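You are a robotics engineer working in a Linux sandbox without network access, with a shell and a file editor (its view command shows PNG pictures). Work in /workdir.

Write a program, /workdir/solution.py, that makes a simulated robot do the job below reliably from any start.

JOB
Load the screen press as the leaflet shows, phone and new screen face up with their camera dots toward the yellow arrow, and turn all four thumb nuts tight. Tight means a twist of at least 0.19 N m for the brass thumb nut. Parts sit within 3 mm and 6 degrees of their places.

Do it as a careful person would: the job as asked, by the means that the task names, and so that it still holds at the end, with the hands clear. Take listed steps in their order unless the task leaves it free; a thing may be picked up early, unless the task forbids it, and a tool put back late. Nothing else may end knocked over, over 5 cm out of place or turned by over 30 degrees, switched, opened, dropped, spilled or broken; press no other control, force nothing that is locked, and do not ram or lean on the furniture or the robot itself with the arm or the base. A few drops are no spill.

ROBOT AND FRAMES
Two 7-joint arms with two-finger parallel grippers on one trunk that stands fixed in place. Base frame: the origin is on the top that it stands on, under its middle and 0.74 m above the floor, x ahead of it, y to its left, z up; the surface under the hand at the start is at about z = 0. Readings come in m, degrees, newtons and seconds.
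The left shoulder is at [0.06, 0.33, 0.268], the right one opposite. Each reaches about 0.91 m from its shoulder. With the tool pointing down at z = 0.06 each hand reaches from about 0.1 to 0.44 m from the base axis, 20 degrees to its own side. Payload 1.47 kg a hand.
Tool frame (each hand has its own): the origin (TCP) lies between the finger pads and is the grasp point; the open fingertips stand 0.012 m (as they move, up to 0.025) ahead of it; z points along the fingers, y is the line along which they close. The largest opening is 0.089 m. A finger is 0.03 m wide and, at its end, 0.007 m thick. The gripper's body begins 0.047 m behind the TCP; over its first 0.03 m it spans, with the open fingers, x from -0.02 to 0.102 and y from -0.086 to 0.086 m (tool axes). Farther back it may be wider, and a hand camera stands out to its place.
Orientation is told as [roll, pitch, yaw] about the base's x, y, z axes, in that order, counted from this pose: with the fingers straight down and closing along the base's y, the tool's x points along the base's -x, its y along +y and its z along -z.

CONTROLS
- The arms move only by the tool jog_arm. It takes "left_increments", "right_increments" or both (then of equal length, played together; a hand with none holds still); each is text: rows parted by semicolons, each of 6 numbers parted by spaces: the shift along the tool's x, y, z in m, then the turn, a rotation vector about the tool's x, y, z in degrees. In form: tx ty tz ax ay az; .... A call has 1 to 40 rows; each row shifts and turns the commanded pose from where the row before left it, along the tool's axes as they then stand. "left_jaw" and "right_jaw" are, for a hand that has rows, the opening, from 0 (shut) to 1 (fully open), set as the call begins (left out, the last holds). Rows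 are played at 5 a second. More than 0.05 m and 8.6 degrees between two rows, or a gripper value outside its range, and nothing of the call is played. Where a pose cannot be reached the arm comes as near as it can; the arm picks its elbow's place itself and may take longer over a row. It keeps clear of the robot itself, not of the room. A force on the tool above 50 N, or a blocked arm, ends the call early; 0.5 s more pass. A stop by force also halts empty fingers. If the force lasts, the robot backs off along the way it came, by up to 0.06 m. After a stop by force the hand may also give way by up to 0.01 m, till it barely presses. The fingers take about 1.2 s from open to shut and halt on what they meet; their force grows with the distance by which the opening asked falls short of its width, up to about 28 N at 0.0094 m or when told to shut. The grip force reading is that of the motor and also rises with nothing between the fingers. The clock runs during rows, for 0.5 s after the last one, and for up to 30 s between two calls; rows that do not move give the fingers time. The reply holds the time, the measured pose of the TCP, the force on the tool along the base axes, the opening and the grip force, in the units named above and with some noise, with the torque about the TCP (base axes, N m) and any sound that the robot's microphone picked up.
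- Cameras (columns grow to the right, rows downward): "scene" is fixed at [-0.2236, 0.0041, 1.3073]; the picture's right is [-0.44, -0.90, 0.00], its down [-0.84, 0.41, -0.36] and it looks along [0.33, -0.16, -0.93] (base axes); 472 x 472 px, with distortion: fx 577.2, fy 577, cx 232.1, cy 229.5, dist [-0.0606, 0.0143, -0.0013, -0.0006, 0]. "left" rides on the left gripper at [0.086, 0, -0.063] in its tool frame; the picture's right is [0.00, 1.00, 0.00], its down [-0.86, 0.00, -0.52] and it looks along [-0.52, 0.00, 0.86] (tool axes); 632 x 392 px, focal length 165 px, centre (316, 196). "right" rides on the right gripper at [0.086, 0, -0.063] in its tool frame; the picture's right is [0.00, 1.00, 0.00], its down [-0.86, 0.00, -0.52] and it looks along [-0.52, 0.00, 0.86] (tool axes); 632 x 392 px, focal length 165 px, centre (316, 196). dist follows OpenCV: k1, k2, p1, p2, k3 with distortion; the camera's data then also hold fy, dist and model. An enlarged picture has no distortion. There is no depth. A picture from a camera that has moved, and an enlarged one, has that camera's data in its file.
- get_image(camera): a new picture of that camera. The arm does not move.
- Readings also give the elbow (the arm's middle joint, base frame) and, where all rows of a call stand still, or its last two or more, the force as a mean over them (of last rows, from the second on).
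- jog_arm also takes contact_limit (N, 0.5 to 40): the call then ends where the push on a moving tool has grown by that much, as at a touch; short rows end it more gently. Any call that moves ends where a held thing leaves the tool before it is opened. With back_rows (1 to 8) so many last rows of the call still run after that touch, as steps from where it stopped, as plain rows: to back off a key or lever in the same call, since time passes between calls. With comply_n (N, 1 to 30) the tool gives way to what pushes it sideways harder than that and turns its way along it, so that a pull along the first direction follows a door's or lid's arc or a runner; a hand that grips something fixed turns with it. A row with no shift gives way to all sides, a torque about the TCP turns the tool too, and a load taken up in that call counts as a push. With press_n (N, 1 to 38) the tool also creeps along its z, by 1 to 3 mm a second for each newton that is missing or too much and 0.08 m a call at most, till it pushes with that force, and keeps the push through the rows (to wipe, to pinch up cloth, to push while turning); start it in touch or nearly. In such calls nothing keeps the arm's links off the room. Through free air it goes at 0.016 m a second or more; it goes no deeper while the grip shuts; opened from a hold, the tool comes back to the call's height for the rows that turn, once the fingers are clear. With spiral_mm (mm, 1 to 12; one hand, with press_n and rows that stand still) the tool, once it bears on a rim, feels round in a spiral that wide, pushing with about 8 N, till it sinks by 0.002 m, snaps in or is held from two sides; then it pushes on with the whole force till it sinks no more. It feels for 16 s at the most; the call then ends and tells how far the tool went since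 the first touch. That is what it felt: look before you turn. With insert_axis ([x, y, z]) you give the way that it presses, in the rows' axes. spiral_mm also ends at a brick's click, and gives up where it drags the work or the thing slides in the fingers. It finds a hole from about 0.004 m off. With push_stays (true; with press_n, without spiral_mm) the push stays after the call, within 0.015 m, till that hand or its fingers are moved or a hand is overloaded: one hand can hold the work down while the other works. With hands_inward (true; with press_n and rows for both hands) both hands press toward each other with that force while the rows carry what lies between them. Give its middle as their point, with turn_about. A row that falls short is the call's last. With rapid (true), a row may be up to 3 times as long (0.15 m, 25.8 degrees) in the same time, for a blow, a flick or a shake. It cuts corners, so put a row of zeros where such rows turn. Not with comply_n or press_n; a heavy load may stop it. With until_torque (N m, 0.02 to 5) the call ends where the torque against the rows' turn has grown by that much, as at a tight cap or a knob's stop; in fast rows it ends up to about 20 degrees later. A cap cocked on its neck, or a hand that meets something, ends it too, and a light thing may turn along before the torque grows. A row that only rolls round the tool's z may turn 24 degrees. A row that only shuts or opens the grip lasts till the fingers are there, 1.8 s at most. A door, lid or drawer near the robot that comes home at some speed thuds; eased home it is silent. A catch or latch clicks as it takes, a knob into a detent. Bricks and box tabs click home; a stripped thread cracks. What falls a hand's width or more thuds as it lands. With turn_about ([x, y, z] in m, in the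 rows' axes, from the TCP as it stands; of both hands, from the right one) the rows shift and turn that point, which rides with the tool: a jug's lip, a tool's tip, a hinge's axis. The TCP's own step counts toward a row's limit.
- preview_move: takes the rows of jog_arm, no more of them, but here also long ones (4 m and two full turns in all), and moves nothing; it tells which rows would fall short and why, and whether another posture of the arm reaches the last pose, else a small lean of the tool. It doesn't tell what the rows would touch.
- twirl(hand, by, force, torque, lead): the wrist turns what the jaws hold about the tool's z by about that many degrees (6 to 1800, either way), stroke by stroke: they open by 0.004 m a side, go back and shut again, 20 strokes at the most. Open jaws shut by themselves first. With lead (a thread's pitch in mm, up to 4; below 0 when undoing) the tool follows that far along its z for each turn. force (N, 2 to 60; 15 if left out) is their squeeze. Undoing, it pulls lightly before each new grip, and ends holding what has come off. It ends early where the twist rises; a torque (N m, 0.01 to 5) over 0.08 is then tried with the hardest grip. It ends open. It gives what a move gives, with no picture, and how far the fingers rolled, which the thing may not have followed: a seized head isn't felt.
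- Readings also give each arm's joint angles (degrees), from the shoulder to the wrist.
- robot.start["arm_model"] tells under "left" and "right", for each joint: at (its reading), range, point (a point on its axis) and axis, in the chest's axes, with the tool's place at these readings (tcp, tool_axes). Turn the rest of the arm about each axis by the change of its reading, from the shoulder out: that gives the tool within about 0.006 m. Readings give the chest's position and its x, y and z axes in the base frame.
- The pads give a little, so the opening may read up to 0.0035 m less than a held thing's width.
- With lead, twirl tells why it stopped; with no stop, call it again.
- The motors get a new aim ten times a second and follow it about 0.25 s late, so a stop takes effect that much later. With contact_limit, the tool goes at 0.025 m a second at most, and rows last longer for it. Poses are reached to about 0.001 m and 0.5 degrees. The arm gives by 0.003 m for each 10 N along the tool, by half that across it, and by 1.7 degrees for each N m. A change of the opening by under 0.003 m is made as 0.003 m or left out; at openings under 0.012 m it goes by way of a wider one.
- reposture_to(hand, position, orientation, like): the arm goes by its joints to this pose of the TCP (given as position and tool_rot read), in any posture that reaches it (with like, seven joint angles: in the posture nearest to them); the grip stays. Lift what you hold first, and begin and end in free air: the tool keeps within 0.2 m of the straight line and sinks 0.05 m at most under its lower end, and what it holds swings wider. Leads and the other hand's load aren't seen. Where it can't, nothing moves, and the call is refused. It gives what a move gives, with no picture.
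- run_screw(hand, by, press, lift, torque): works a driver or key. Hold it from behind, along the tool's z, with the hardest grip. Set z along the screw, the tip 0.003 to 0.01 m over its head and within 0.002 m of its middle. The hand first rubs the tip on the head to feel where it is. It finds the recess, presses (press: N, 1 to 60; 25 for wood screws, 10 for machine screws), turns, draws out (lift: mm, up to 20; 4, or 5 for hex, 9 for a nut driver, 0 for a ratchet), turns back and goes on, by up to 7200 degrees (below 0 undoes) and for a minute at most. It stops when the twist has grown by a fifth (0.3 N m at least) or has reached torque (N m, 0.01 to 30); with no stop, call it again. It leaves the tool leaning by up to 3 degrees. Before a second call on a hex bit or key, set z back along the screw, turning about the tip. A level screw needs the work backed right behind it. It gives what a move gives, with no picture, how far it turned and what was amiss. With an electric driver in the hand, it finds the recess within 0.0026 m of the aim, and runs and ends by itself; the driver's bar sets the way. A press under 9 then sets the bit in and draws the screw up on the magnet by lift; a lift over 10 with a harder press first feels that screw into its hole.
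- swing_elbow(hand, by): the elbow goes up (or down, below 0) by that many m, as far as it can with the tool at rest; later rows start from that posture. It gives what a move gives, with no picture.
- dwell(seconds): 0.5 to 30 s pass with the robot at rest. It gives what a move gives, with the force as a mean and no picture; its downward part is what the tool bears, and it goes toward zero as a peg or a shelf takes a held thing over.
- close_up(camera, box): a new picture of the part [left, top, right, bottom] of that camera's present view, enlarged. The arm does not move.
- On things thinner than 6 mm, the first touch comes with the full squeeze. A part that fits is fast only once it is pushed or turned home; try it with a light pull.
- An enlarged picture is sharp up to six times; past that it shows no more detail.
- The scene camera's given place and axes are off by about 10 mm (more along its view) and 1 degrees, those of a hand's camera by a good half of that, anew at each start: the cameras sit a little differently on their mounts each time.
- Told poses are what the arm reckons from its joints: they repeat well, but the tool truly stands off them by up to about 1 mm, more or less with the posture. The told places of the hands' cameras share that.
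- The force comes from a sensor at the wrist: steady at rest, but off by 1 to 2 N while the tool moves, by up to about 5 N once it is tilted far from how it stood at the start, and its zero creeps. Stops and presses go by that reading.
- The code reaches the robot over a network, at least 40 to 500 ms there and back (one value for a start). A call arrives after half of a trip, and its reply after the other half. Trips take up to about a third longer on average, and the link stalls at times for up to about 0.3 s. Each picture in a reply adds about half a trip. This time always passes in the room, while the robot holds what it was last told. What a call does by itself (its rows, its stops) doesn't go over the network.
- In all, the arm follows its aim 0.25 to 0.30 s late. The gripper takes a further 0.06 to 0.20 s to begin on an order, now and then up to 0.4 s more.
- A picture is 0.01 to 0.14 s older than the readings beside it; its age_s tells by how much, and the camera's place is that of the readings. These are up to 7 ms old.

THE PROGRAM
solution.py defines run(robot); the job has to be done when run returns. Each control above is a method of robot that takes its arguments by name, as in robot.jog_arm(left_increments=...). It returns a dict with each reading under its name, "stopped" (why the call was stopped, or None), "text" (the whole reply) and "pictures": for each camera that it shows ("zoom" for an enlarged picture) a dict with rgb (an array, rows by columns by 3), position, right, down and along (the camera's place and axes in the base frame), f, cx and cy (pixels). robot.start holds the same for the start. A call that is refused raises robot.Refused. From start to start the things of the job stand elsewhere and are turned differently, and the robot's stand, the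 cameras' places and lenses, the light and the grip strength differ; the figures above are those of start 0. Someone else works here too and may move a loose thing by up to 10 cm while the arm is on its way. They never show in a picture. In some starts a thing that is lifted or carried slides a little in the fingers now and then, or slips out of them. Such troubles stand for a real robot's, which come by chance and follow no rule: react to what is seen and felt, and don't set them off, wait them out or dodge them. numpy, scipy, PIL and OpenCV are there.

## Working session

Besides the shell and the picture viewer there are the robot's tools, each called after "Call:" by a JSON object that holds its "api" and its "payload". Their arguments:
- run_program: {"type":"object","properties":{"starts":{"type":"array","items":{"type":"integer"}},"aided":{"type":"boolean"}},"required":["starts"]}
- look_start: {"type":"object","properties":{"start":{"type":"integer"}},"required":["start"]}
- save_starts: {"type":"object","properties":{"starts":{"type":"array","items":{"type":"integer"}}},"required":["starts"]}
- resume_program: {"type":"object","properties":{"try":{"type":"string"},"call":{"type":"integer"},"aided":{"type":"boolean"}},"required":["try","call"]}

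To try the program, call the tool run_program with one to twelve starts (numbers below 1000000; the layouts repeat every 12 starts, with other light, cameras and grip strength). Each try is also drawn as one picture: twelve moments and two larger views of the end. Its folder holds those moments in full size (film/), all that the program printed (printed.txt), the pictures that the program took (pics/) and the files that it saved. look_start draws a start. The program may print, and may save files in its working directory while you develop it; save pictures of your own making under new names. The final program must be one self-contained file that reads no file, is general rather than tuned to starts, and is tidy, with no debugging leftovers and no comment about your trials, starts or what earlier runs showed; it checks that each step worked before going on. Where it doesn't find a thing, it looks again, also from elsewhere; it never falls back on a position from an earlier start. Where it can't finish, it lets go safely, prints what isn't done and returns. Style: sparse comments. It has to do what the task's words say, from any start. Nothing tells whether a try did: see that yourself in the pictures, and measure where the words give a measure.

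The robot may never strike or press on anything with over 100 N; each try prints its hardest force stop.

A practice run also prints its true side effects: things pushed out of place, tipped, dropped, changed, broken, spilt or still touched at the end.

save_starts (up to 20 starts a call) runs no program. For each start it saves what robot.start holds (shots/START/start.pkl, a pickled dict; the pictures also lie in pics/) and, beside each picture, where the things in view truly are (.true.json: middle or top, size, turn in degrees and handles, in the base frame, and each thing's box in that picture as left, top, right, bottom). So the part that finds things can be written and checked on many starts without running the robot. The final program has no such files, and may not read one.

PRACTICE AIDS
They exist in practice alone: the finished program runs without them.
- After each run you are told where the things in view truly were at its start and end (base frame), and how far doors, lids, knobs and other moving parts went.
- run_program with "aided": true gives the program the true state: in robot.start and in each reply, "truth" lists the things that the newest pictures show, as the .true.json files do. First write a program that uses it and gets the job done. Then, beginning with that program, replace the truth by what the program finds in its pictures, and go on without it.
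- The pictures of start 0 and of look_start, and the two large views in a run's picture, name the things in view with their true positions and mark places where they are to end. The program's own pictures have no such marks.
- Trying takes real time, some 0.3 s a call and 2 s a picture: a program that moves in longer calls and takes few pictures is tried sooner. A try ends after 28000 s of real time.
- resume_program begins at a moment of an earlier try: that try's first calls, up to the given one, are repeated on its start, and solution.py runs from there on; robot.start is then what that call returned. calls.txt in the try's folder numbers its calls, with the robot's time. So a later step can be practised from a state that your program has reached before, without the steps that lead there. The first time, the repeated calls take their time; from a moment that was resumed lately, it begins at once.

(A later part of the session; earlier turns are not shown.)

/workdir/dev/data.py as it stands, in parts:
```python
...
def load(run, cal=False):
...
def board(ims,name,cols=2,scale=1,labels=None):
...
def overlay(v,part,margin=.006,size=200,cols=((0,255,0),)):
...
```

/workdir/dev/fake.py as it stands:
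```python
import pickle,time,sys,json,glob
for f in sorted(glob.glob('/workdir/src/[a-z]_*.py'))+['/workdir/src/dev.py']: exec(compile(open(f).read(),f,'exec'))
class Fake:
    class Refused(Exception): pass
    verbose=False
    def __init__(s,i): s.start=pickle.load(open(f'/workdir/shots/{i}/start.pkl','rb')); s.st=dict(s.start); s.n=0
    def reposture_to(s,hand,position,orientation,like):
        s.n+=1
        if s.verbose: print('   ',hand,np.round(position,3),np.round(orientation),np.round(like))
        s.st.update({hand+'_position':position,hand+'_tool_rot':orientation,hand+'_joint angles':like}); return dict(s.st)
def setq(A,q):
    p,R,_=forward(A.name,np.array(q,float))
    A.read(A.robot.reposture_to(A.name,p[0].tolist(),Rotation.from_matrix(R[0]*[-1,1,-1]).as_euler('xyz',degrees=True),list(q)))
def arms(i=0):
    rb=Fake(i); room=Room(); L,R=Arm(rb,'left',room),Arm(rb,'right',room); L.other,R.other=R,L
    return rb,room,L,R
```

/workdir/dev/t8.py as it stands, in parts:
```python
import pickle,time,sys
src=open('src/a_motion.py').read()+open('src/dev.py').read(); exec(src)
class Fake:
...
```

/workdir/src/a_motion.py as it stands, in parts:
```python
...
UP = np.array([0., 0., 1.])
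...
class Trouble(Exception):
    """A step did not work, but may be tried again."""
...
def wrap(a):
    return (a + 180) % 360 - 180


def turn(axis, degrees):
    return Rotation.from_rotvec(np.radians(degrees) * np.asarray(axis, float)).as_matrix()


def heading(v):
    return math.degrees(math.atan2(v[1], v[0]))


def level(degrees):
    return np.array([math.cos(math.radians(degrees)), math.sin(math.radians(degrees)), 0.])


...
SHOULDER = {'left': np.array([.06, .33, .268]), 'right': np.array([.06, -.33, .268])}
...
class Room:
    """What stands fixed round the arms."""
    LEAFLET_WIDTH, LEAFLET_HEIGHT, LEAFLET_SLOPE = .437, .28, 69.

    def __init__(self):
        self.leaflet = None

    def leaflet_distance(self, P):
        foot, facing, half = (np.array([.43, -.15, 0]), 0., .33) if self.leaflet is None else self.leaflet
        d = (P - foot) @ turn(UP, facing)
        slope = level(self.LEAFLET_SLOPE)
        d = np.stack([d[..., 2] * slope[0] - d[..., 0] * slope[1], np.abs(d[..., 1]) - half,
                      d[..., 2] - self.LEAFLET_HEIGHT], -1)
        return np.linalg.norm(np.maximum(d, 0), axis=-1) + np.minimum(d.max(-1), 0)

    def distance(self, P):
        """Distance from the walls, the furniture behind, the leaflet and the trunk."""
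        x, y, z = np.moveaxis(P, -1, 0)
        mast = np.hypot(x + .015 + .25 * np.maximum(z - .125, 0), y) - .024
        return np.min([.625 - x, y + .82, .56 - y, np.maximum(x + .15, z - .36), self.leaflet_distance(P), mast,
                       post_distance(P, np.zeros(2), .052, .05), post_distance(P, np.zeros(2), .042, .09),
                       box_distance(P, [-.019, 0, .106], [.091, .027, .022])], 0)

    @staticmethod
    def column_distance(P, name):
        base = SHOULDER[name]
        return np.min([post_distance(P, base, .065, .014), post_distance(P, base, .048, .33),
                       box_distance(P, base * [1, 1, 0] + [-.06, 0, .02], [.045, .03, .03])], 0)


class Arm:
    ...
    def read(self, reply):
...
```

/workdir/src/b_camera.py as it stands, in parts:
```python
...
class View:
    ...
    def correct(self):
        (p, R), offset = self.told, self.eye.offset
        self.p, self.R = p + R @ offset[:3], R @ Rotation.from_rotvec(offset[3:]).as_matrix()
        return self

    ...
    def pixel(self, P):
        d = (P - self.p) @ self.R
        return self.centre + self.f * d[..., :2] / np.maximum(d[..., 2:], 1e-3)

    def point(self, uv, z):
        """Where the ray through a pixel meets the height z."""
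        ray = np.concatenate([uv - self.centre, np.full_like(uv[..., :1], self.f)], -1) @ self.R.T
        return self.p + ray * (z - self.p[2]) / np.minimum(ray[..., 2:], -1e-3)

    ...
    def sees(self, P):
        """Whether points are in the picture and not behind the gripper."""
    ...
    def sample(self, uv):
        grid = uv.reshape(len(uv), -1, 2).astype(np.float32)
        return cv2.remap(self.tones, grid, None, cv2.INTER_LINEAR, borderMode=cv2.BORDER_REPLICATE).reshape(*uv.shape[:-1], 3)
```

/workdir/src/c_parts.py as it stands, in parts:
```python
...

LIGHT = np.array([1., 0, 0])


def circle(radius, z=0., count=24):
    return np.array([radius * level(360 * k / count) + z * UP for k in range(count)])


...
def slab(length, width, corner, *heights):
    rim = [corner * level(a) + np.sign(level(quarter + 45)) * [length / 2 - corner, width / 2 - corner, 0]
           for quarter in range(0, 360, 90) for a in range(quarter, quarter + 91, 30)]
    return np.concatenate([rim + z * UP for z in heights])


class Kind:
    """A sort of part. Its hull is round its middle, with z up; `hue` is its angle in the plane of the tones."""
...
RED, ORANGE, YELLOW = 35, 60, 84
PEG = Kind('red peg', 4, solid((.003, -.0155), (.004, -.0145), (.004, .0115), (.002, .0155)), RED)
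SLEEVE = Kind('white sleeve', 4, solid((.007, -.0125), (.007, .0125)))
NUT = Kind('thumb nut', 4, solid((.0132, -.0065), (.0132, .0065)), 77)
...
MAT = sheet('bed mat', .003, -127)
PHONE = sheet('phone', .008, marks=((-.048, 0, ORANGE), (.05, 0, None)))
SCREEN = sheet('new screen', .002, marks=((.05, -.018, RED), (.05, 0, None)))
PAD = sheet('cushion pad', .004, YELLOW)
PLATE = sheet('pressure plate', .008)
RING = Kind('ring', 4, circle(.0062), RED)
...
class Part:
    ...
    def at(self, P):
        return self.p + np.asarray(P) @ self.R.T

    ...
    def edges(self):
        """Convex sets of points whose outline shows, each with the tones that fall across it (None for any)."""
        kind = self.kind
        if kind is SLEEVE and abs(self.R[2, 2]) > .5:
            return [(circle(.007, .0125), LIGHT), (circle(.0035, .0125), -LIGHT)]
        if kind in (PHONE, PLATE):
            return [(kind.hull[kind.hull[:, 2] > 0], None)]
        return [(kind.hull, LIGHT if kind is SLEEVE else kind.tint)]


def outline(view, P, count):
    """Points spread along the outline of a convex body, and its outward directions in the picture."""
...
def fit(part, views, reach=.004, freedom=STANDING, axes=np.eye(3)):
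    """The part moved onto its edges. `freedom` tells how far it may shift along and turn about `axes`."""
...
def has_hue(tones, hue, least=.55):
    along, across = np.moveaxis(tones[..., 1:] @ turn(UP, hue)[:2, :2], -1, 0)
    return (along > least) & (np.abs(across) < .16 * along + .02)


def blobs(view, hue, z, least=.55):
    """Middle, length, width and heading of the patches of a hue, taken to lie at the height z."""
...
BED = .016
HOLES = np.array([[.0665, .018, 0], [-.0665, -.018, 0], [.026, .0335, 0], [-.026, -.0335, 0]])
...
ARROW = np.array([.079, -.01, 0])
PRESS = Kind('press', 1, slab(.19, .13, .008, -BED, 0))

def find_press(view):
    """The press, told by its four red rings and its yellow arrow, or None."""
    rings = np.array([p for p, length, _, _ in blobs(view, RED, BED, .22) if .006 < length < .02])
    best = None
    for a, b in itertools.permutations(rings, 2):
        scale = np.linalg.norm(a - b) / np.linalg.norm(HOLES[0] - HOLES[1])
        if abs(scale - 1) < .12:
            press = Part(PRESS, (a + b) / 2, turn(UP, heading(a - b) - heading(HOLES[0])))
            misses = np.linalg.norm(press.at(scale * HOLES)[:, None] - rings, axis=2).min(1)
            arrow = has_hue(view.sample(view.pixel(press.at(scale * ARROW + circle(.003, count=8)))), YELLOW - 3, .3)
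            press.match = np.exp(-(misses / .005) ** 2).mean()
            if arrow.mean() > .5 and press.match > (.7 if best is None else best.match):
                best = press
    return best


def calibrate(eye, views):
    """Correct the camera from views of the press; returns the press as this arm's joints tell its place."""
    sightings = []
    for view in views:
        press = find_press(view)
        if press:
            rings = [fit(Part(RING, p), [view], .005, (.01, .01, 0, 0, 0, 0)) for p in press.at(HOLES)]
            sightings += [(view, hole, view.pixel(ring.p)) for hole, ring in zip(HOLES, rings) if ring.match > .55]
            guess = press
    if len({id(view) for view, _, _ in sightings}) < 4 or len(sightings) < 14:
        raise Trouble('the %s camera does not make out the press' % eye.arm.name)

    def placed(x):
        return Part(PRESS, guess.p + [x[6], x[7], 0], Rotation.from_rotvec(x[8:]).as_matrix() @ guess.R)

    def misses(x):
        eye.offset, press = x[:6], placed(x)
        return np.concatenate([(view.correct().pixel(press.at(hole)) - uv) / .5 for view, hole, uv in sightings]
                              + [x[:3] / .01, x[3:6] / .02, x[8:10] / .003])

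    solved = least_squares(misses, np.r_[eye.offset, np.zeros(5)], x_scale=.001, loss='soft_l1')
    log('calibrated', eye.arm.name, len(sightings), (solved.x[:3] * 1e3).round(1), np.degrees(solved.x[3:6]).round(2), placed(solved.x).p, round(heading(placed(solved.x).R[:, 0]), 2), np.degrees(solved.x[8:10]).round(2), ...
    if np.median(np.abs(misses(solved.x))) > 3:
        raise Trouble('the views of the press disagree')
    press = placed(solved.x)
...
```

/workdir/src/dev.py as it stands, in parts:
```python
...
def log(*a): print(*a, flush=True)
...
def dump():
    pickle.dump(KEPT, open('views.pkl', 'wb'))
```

View /workdir/v/a.png

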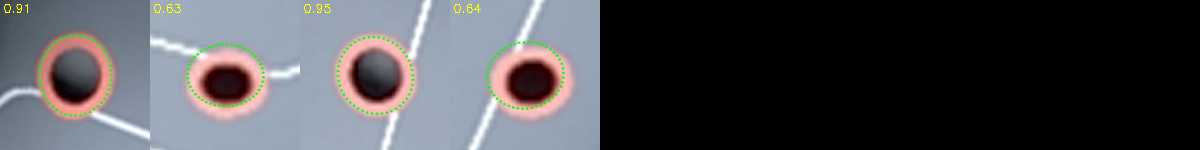

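```bash
cd /workdir; cat > dev/t16.py <<'E'
exec(open('dev/data.py').read())
V,eyes=load('013_start18')
ims=[]
for v in V:
    if v.tag=='press' and v.arm=='left':
        im=v.rgb.copy(); im[has_hue(v.tones,RED,.22)]=(255,0,255); im[has_hue(v.tones,YELLOW-3,.3)]=(0,255,255)
        print(v.n,[ (b[0][:2].round(3),round(b[1],4)) for b in blobs(v,RED,BED,.22) if abs(b[0][0]-.235)<.09 and abs(b[0][1]+.17)<.06])
        ims.append(im)
board(ims,'a',3,.66)
E
python3 dev/t16.py
```

```text
5 [(array([ 0.312, -0.155]), 0.0163), (array([ 0.208, -0.213]), 0.0152), (array([ 0.306, -0.125]), 0.0088), (array([ 0.266, -0.138]), 0.0152), (array([ 0.163, -0.195]), 0.0151)]
6 [(array([ 0.311, -0.148]), 0.0157), (array([ 0.265, -0.13 ]), 0.0153), (array([ 0.207, -0.205]), 0.0149), (array([ 0.162, -0.188]), 0.0143)]
7 [(array([ 0.258, -0.129]), 0.0157), (array([ 0.154, -0.187]), 0.0149), (array([ 0.303, -0.147]), 0.0155), (array([ 0.163, -0.214]), 0.0061), (array([ 0.199, -0.204]), 0.0144)]
8 [(array([ 0.152, -0.194]), 0.0152), (array([ 0.197, -0.212]), 0.0145), (array([ 0.256, -0.137]), 0.0148), (array([ 0.301, -0.154]), 0.0146)]
9 [(array([ 0.204, -0.215]), 0.0158), (array([ 0.159, -0.198]), 0.0151), (array([ 0.308, -0.157]), 0.0154), (array([ 0.263, -0.14 ]), 0.0151)]
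10 [(array([ 0.158, -0.194]), 0.0148), (array([ 0.202, -0.211]), 0.0146), (array([ 0.258, -0.138]), 0.014), (array([ 0.302, -0.155]), 0.0143)]
```

View /workdir/v/a.png

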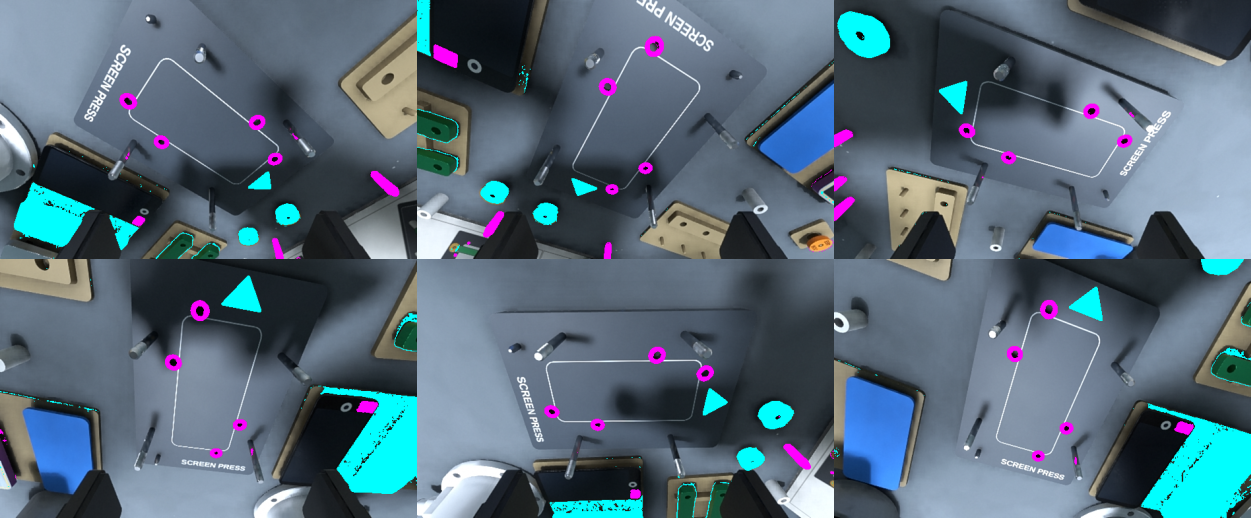

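```bash
cd /workdir; python3 - <<'E'
s=open('src/c_parts.py').read()
a=s.index("def find_press(")
s=s[:a]+'''def find_press(view):
    """The press, told by its four red rings and its yellow arrow, with the rings found; or None."""
    rings = np.array([p for p, length, _, _ in blobs(view, RED, BED, .22) if .008 < length < .022])
    best = None
    for a, b in itertools.permutations(rings, 2):
        scale = np.linalg.norm(a - b) / np.linalg.norm(HOLES[0] - HOLES[1])
        if abs(scale - 1) < .25:
            press = Part(PRESS, (a + b) / 2, turn(UP, heading(a - b) - heading(HOLES[0])))
            misses = np.linalg.norm(press.at(scale * HOLES)[:, None] - rings, axis=2)
            arrow = has_hue(view.sample(view.pixel(press.at(scale * ARROW + circle(.003, count=8)))), YELLOW - 3, .3)
            press.match = np.exp(-(misses.min(1) / .005) ** 2).mean()
            if arrow.mean() > .5 and press.match > (.7 if best is None else best[0].match):
                best = press, rings[misses.argmin(1)]
    return best


def find_ring(view, p):
    return fit(Part(RING, p), [view], .0012, (.003, .003, 0, 0, 0, 0))


def calibrate(eye, views):
    """Correct the camera from views of the press; returns the press as this arm's joints tell its place."""
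    found = [(view, *press) for view, press in zip(views, map(find_press, views)) if press]
    if len(found) < 3:
        raise Trouble('the %s camera does not make out the press' % eye.arm.name)
    sightings = [(view, hole, view.pixel(ring)) for view, _, rings in found for hole, ring in zip(HOLES, rings)]
    guess = found[0][1]

    def placed(x):
        eye.offset = x[:6]
        for view in views:
            view.correct()
        return Part(PRESS, guess.p + [x[6], x[7], 0], Rotation.from_rotvec(x[8:]).as_matrix() @ guess.R)

    def misses(x):
        press = placed(x)
        return np.concatenate([(view.pixel(press.at(hole)) - uv) / .4 for view, hole, uv in sightings]
                              + [x[:3] / .015, x[3:6] / .02, x[8:10] / .003])

    x = least_squares(misses, np.r_[eye.offset, np.zeros(5)], x_scale=.001, loss='soft_l1').x
    rings = [(view, hole, find_ring(view, placed(x).at(hole))) for view in views for hole in HOLES]
    sightings = [(view, hole, view.pixel(ring.p)) for view, hole, ring in rings if ring.match > .6]
    if len(sightings) < 12:
        raise Trouble('the views of the press disagree')
    x = least_squares(misses, x, x_scale=.001, loss='soft_l1').x
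    press = placed(x)
    log('calibrated', eye.arm.name, len(sightings), (x[:3] * 1e3).round(1), np.degrees(x[3:6]).round(2), press.p, round(heading(press.R[:, 0]), 2), np.degrees(x[8:10]).round(2), 'rms', (misses(x)[:-8].std() * .4).round(2))  #DEV
    calibrate.res = [(hole, view.point(uv, press.at(hole)[2]) - press.at(hole)) for view, hole, uv in sightings]  #DEV
    return Part(PRESS, press.p, turn(UP, heading(press.R[:, 0])))
'''
open('src/c_parts.py','w').write(s)
E
cat > dev/t15.py <<'E'
exec(open('dev/data.py').read())
C={};res=[]
for s in range(12,24):
    V,eyes=load(f'01[23]_start{s}')
    for n in eyes:
        P=calibrate(eyes[n],[v for v in V if v.tag=='press' and v.arm==n]); C[s,n]=(eyes[n].offset,P.p,P.R); res+=calibrate.res
pickle.dump(C,open('dev/cal.pkl','wb'))
for h in HOLES:
    r=np.array([b for a,b in res if (a==h).all()])*1e3; print(h,r.mean(0),r.std(0))
E
time python3 dev/t15.py
```

```text
calibrated left 22 [ 1.6  0.8 -6.3] [ 0.17 -0.09 -0.04] [ 0.2322 -0.1722  0.016 ] -0.51 [-0.02 -0.01] rms 0.14
calibrated right 28 [ 0.5 -0.5  1.4] [-0.26 -0.01 -0.11] [ 0.2321 -0.173   0.016 ] -0.02 [-0.   -0.01] rms 0.17
calibrated left 24 [ 1.6 -1.3 15.3] [-0.04  0.06 -0.03] [ 0.2319 -0.172   0.016 ] 0.02 [-0.03  0.01] rms 0.16
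calibrated right 26 [0.6 2.1 0.4] [ 0.03 -0.17 -0.18] [ 0.2315 -0.1711  0.016 ] -0.65 [-0.03  0.08] rms 0.33
calibrated left 24 [ 6.8 -3.1  0.3] [-0.39  0.29 -0.  ] [ 0.2318 -0.1719  0.016 ] 0.28 [-0.02  0.  ] rms 0.26
calibrated right 26 [ -3.9   0.9 -12.4] [-0.52 -0.24 -0.27] [ 0.2327 -0.171   0.016 ] 0.32 [0. 0.] rms 0.16
calibrated left 24 [-2.6 -4.   1. ] [ 0.04 -0.14 -0.07] [ 0.2324 -0.1722  0.016 ] 0.08 [ 0.01 -0.05] rms 0.16
calibrated right 28 [-2.6  3.1  6. ] [-0.35  0.11  0.24] [ 0.2311 -0.1731  0.016 ] -0.2 [-0.    0.04] rms 0.18
calibrated left 24 [-7.9  0.7  1.5] [ 0.36 -0.15  0.07] [ 0.2324 -0.172   0.016 ] 0.12 [-0.05  0.05] rms 0.16
calibrated right 28 [-2.  -1.6 -7.7] [-0.15  0.51  0.25] [ 0.2314 -0.1722  0.016 ] 0.36 [-0.02  0.03] rms 0.17
calibrated left 21 [ 2.7  5.6 -8.7] [-0.27 -0.3   0.01] [ 0.2319 -0.1719  0.016 ] -0.24 [-0.03  0.06] rms 0.2
calibrated right 27 [ 1.7  5.9 -1.9] [ 0.19 -0.09 -0.27] [ 0.232  -0.1716  0.016 ] -0.26 [-0.04  0.07] rms 0.25
calibrated left 24 [-1.7 -5.6 17.7] [0.09 0.05 0.05] [ 0.2324 -0.1717  0.016 ] -0.09 [-0.04  0.01] rms 0.14
calibrated right 28 [-2.8  2.7 -7.7] [-0.41  0.17 -0.35] [ 0.2332 -0.1734  0.016 ] -0.08 [-0.01 -0.04] rms 0.24
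calibrated left 24 [ 6.6 -6.6  0.9] [ 0.14 -0.55 -0.38] [ 0.2332 -0.1724  0.016 ] -0.35 [-0.02 -0.02] rms 0.22
calibrated right 28 [ 1.   4.4 -4.1] [-0.02  0.5   0.03] [ 0.2323 -0.1733  0.016 ] -0.16 [-0.01 -0.05] rms 0.24
calibrated left 24 [-2.4  4.7  4.9] [0.51 0.4  0.28] [ 0.2322 -0.1718  0.016 ] 0.28 [ 0.03 -0.04] rms 0.17
calibrated right 28 [ -2.3  -1.6 -11. ] [-0.57 -0.4  -0.01] [ 0.2309 -0.1716  0.016 ] -0.53 [ 0.02 -0.02] rms 0.18
calibrated left 24 [ 4.4 -1.2 -7.9] [-0.51  0.36  0.12] [ 0.2324 -0.1714  0.016 ] 0.35 [-0.01 -0.  ] rms 0.17
calibrated right 28 [ -6.1  -2.1 -16.2] [ 0.64 -0.24 -0.1 ] [ 0.2327 -0.1724  0.016 ] 0.43 [-0.04  0.04] rms 0.14
calibrated left 24 [-0.6  4.9 10.8] [-0.    0.16  0.33] [ 0.2317 -0.1724  0.016 ] -0.05 [-0.03  0.06] rms 0.2
calibrated right 28 [ 4.7 -2.1  6.7] [-0.36  0.04  0.23] [ 0.23   -0.1742  0.016 ] -0.33 [-0.08  0.15] rms 0.25
calibrated left 24 [ 3.9 -0.4 -2. ] [0.42 0.07 0.03] [ 0.232  -0.1721  0.016 ] -0.25 [-0.01  0.01] rms 0.22
calibrated right 27 [ 3.1  0.9 -3.4] [0.06 0.55 0.35] [ 0.2313 -0.173   0.016 ] -0.28 [-0.04  0.06] rms 0.17
[0.0665 0.018  0.    ] [-0.0132 -0.08   -0.    ] [0.1342 0.0953 0.    ]
[-0.0665 -0.018   0.    ] [0.017  0.0525 0.    ] [0.1322 0.0902 0.    ]
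[0.026  0.0335 0.    ] [-0.0662  0.1289  0.    ] [0.1238 0.0959 0.    ]
[-0.026  -0.0335  0.    ] [ 0.0498 -0.1041 -0.    ] [0.1203 0.0983 0.    ]
real	0m8.777s
user	0m8.766s
sys	0m0.228s
```

```bash
cd /workdir; cat >> dev/data.py <<'E'
def loadc(s):
    V,eyes=load(f'01[23]_start{s}'); C=pickle.load(open('/workdir/dev/cal.pkl','rb'))
    for n in eyes: eyes[n].offset=C[s,n][0]
    for v in V: v.correct()
    return V,{n:Part(PRESS,*C[s,n][1:]) for n in eyes}
BY={'mat':MAT,'body':PHONE,'screen':SCREEN,'pad':PAD,'plate':PLATE,'bar':BAR,'peg':PEG,'sleeve':SLEEVE,'nut':NUT,'token':TOKEN}
def true_part(t):
    k=BY[t['name'].split()[-1]]
    return Part(k,np.r_[t['centre'][:2],t['foot_top_z'][0]+k.height/2],turn(UP,t['yaw']+90*(t['size'][1]>.1)))
def ortho(v,part,z,hx,hy,cell):
    X,Y=np.meshgrid(np.arange(-hx,hx,cell),np.arange(hy,-hy,-cell)); uv=v.pixel(part.at(np.dstack([X,Y,0*X+z]))).astype(np.float32)
    return cv2.remap(v.rgb,uv,None,cv2.INTER_CUBIC)
def visits(V):
    for a,b in zip(V,V[1:]):
        if a.tag.startswith('hover') and b.tag.startswith('near'):
            T=[t for t in a.truth if t['name']==a.tag[6:]]
            t=min(T,key=lambda t:np.linalg.norm(t['centre']-a.tool[0]),default=None)
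            if t and np.linalg.norm((t['centre']-a.tool[0])[:2])<.004: yield a,b,true_part(t)
E
cat > dev/t17.py <<'E'
exec(open('dev/data.py').read())
V,P=loadc(16); ims=[];o=[]
for a,b,t in visits(V):
    f=fit(t,[a,b]); print(t.kind.name,((f.p-t.p)*1e3).round(1),round(wrap(heading(f.R[:,0])-heading(t.R[:,0])),1),round(f.match,2))
    if t.kind in (PHONE,SCREEN): o.append(ortho(a,f,t.kind.height/2,.07,.035,.00025))
    ims+=[overlay(a,f),overlay(b,f)]
board(ims,'a',6); board(o,'b',2)
E
python3 dev/t17.py
```

```text
pressure plate [-1.  -0.4  0.7] 0.1 0.89
cushion pad [-0.1 -0.   1.1] 0.3 0.76
cross bar [-0.6  1.6 -0.4] 0.5 0.7
cross bar [-1.1  1.7 -2. ] 0.6 0.75
new screen [-1.2  0.3 -0.7] 0.3 0.8
red peg [-0.2  0.9 -1.5] -0.4 0.79
white sleeve [-0.4  0.4 -0.2] -1.7 0.91
red peg [ 0.3 -1.5 -2.3] -4.3 0.81
white sleeve [-0.   0.4 -0.1] -6.8 0.61
bed mat [0.7 0.  0.3] 0.3 0.79
phone [0.8 0.1 0.9] 0.1 0.82
white sleeve [-0.8  1.5 -4. ] 3.3 0.5
job token [ 0.   0.1 -0.5] 6.8 0.76
white sleeve [-0.1 -0.2 -0.7] 0.4 0.79
red peg [-3.1 -0.4 -3.6] 1.8 0.62
```

View /workdir/v/a.png

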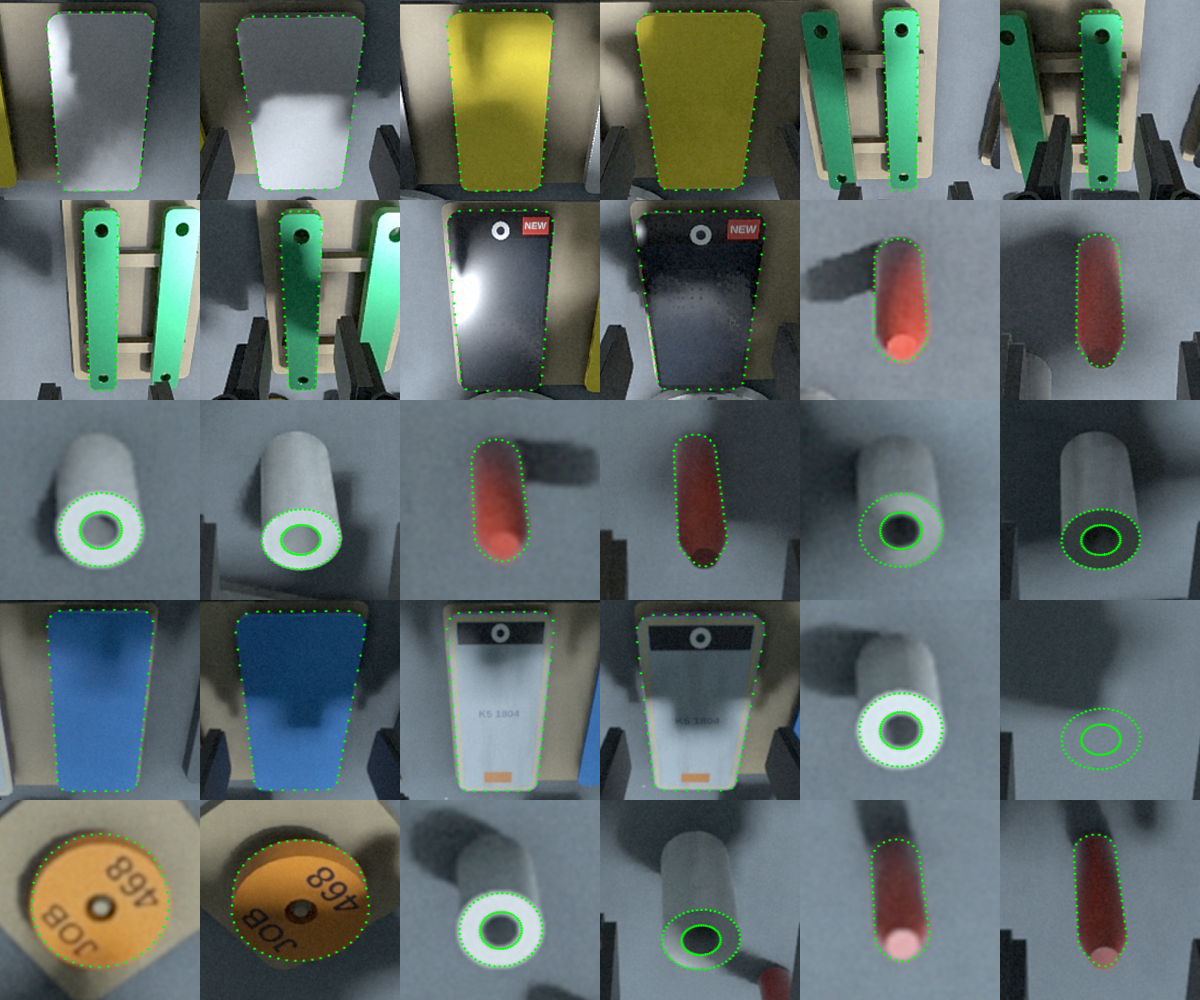

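View /workdir/v/b.png

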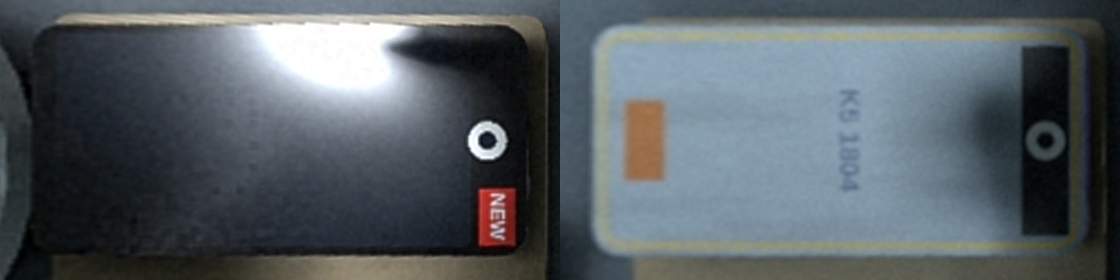

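```bash
cd /workdir; python3 - <<'E'
s=open('src/c_parts.py').read()
s=s.replace("marks=((-.048, 0, ORANGE), (.05, 0, None))","marks=((-.049, 0, ORANGE), (.0515, 0, None))").replace("marks=((.05, -.018, RED), (.05, 0, None))","marks=((.054, -.019, RED), (.0515, 0, None))")
s=s.replace("(.004, .0115), (.002, .0155)","(.004, .0105), (.0022, .0155)")
s=s.replace("""            return [(circle(.007, .0125), LIGHT), (circle(.0035, .0125), -LIGHT)]""","""            return [(kind.hull, None), (circle(.007, .0125), None), (circle(.0035, .0125), None)]""")
s=s.replace("return [(kind.hull, LIGHT if kind is SLEEVE else kind.tint)]","return [(kind.hull, kind.tint)]").replace("LIGHT = np.array([1., 0, 0])\n\n\n","")
open('src/c_parts.py','w').write(s)
s=open('src/a_motion.py').read()
s=s.replace('''    @staticmethod
    def column_distance''','''    def shows(self, camera, P):
        """Whether points lie on the bench with nothing fixed in front of them."""
        ray = P[..., None, :] + np.linspace(0, .8, 12)[:, None] * (camera - P[..., None, :])
        gap = np.min([self.distance(ray)] + [self.column_distance(ray, name) for name in SHOULDER], 0).min(-1)
        return (gap > 0) & (P[..., 0] > -.13) & (P[..., 1] < .325)

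    @staticmethod
    def column_distance''')
open('src/a_motion.py','w').write(s)
E
cat > src/d_find.py <<'E'


# ---------------------------------------------------------------- finding things

class Plan:
    """A picture laid flat at the height z, in which the outlines of flat shapes are sought."""

    def __init__(self, view, z, cell, reach=.33):
        x, y = (np.arange(c - reach, c + reach, cell) for c in view.p[:2])
        self.P = np.dstack([*np.meshgrid(x, y, indexing='ij'), np.full((len(x), len(y)), z)])
        self.cell, self.seen = cell, view.sees(self.P)
        tones = cv2.GaussianBlur(view.sample(view.pixel(self.P)), (0, 0), .6)
        self.slopes = [g * self.seen[..., None] * 3 for g in np.gradient(tones, axis=(0, 1))]

    def edge(self, outward, signed):
        """How clear an edge across this direction is; a signed one has to be lighter inside."""
        (x, y), (a, b) = self.slopes, outward[:2].astype(np.float32)
        if signed:
            return np.clip((-(x[..., 0] * a + y[..., 0] * b) - .5 * np.abs(x[..., 0] * b - y[..., 0] * a)) / .4, -1, 1)
        along, across = (np.sqrt(np.einsum('ijk,ijk->ij', g, g)) for g in (x * a + y * b, x * b - y * a))
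        return np.clip((along - across) / .2, 0, 1)

    def score(self, sides, signed):
        """For each place, the mean clearness along sides given as (points, outward direction)."""
        total = np.zeros(self.seen.shape, np.float32)
        for points, outward in sides:
            edge = self.edge(outward, signed)
            for i, j in np.rint(points[:, :2] / self.cell).astype(int):
                total += np.roll(edge, (-i, -j), (0, 1))
        return total / sum(len(points) for points, _ in sides)

    def peaks(self, score, least, apart):
        tops = (score >= cv2.dilate(score, np.ones((int(apart / self.cell) * 2 + 1,) * 2))) & (score > least) & self.seen
        return sorted(zip(*np.nonzero(tops)), key=lambda k: -score[k])

    def rectangles(self, length, width, signed, step, least):
        """Middle and heading of each likely rectangle."""
        scores = []
        for angle in range(0, 180, step):
            along, across = level(angle), level(angle + 90)
            spread = np.linspace(-.38, .38, 9)[:, None]
            sides = [(s * width / 2 * across + spread * length * along, s * across) for s in (-1, 1)]
            sides += [(s * length / 2 * along + spread[::2] * width * across, s * along) for s in (-1, 1)]
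            scores.append(self.score(sides if signed else [(np.r_[a[0], b[0]], a[1]) for a, b in (sides[:2], sides[2:])], signed))
        return [(self.P[k], step * np.argmax([score[k] for score in scores]))
                for k in self.peaks(np.max(scores, 0), least, width / 8)[:24]]

    def washers(self, outer, inner):
        ways = circle(1, count=12)
        sides = [(np.array([outer * way, -inner * way]), way) for way in ways]
        return [self.P[k] for k in self.peaks(self.score(sides, True), .4, outer)[:12]]


def lying(kind, p, angle):
    return Part(kind, np.r_[p[:2], kind.width / 2], turn(UP, angle) @ turn([0, 1, 0], 90))


def standing(kind, p, angle=0):
    return Part(kind, np.r_[p[:2], kind.rest + kind.height / 2], turn(UP, angle))


def face(view, part):
    """Tones from all over a part."""
    kind = part.kind
    P = part.at(np.concatenate([kind.hull[::3] * share for share in (.3, .55, .8)]))
    return view.sample(view.pixel(P[view.sees(P)])) if view.sees(P).any() else np.zeros((1, 3))


def shows_mark(view, part):
    x, y, hue = part.kind.marks[0]
    P = part.at(np.r_[circle(.002), circle(.004)] + [x, y, part.kind.height / 2])
    return has_hue(view.sample(view.pixel(P)), hue, .25).mean() > .35


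def looks_right(view, part):
    """Whether the colours inside a part's outline are those of its kind."""
    kind, tones = part.kind, face(view, part)
    if kind.hue is not None:
        return has_hue(tones, kind.hue, .55 if kind is NUT else .45).mean() > .5
    if (np.linalg.norm(tones[:, 1:], axis=1) < .27).mean() < .7:
        return False
    if kind is PLATE:
        return not any(shows_mark(view, Part(other, part.p, part.R @ turn(UP, a))) for other in (PHONE, SCREEN) for a in (0, 180))
    return kind is SLEEVE or shows_mark(view, part)


def guesses(view, kinds, fallen):
    """Rough poses of parts; with `fallen`, also of round ones on their sides."""
    for kind in kinds:
        if kind.hue is not None:
            for p, length, width, angle in blobs(view, kind.hue, kind.rest + kind.height / 2):
                if .5 * kind.length < length < 1.4 * kind.length + 1.5 * kind.height and width > .35 * kind.width:
                    yield standing(kind, p, angle)
                    if fallen and kind in (PEG, NUT):
                        p = view.point(view.pixel(p), kind.width / 2)
                        yield from (lying(kind, p, angle + a) for a in ((0, 180) if kind is PEG else (90,)))
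    if SLEEVE in kinds:
        yield from (standing(SLEEVE, p) for p in Plan(view, SLEEVE.height, .0012).washers(.007, .0035))
        if fallen:
            yield from (lying(SLEEVE, *at) for at in Plan(view, .007, .0015).rectangles(.026, .014, True, 15, .5))
    sheets = [kind for kind in kinds if kind in (PHONE, SCREEN, PLATE)]
    if sheets:
        for p, angle in Plan(view, .018, .002).rectangles(.124, .058, False, 3, .5):
            yield from (standing(kind, p, angle + a) for kind in sheets for a in ((0, 180) if kind.marks else (0,)))


def find(view, room, kinds, fallen=False):
    """The parts of these kinds that a view shows."""
    found = []
    for guess in guesses(view, kinds, fallen):
        if room.shows(view.p, guess.p) and (guess.kind.hue is not None or looks_right(view, guess)):
            part = fit(guess, [view], .004, (.006, .006, .002, 0, 0, .2))
            if part.match > .5 and looks_right(view, part):
                found.append(part)
    return found


def find_leaflet(views):
    """The middle of the leaflet's foot, and the heading that faces it; or None."""
    half, found = Room.LEAFLET_WIDTH / 2, []
    rise = Room.LEAFLET_HEIGHT / 2 / math.sin(math.radians(Room.LEAFLET_SLOPE))
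    card = Kind('leaflet', 1, slab(2 * rise, 2 * half, .001, 0))
    card.tint = np.array([1., 0, 0])
    for view in views:
        plan = Plan(view, 0, .003, .55)
        for angle in range(-16, 17, 2):
            ahead, side = level(angle), level(angle + 90)
            score = plan.score([(np.linspace(-half, half, 60)[:, None] * side, -ahead)], True)
            R = turn(UP, angle) @ turn([0, 1, 0], -Room.LEAFLET_SLOPE)
            found += [(score[k], Part(card, plan.P[k] + rise * R[:, 0], R)) for k in plan.peaks(score, .55, .03)[:1]]
    found = [fit(part, views, .015, (.02, .02, 0, 0, 0, .05)) for _, part in sorted(found, key=lambda f: -f[0])[:4]]
    best = max(found, key=lambda part: part.match, default=None)
    log('leaflet', best and (best.at([-rise, 0, 0]), heading(best.R[:, 0]), best.match))  #DEV
    find_leaflet.best = best  #DEV
    if best and best.match > .3:
        return best.at([-rise, 0, 0]), heading(best.R[:, 0]), half
E
cat > dev/t18.py <<'E'
exec(open('dev/data.py').read())
ims=[];LF={}
for s in range(12,24):
    V,P=loadc(s); S=[v for v in V if v.tag=='start']; t=time.time()
    LF[s]=find_leaflet(S); f=find_leaflet.best
    im=S[0].rgb.copy()
    if f:
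        pts,_=outline(S[0],f.at(f.kind.hull),100)
        for q in S[0].pixel(pts): cv2.circle(im,tuple(q.astype(int)),2,(255,0,0),-1)
    ims.append(im)
print(time.time()-t)
pickle.dump(LF,open('dev/leaf.pkl','wb'))
board(ims,'a',3,.66)
E
python3 dev/t18.py
```

```text
leaflet (array([ 0.4547, -0.0888,  0.    ]), -0.4564818491527417, np.float64(0.36356955558325305))
leaflet (array([ 0.4477, -0.1314,  0.    ]), -1.294135675445638, np.float64(0.21274310697585747))
leaflet (array([ 0.453, -0.11 ,  0.   ]), 0.5848070751262321, np.float64(0.28654495859864837))
leaflet (array([ 0.4543, -0.1499,  0.    ]), 0.10291942202817211, np.float64(0.3258482697876905))
leaflet (array([ 0.4422, -0.1951,  0.    ]), 0.35804937113391544, np.float64(0.38414262604899657))
leaflet (array([ 0.4469, -0.1462,  0.    ]), 0.5036537285605274, np.float64(0.38362465893368275))
leaflet (array([ 0.4467, -0.1461,  0.    ]), -0.206737038759303, np.float64(0.30025729014380936))
leaflet (array([ 0.4538, -0.1487,  0.    ]), -0.6344933815922913, np.float64(0.31149838264564217))
leaflet (array([ 0.4487, -0.2144,  0.    ]), 1.8522072211144749, np.float64(0.269634866079421))
leaflet (array([ 0.4417, -0.1484,  0.    ]), -0.2790338196854438, np.float64(0.39123494213020776))
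leaflet (array([ 0.4478, -0.1485,  0.    ]), -0.3881737588776869, np.float64(0.3093426925510455))
leaflet (array([ 0.4372, -0.1175,  0.    ]), -0.4126318341951723, np.float64(0.258397535773353))
0.2469494342803955
```

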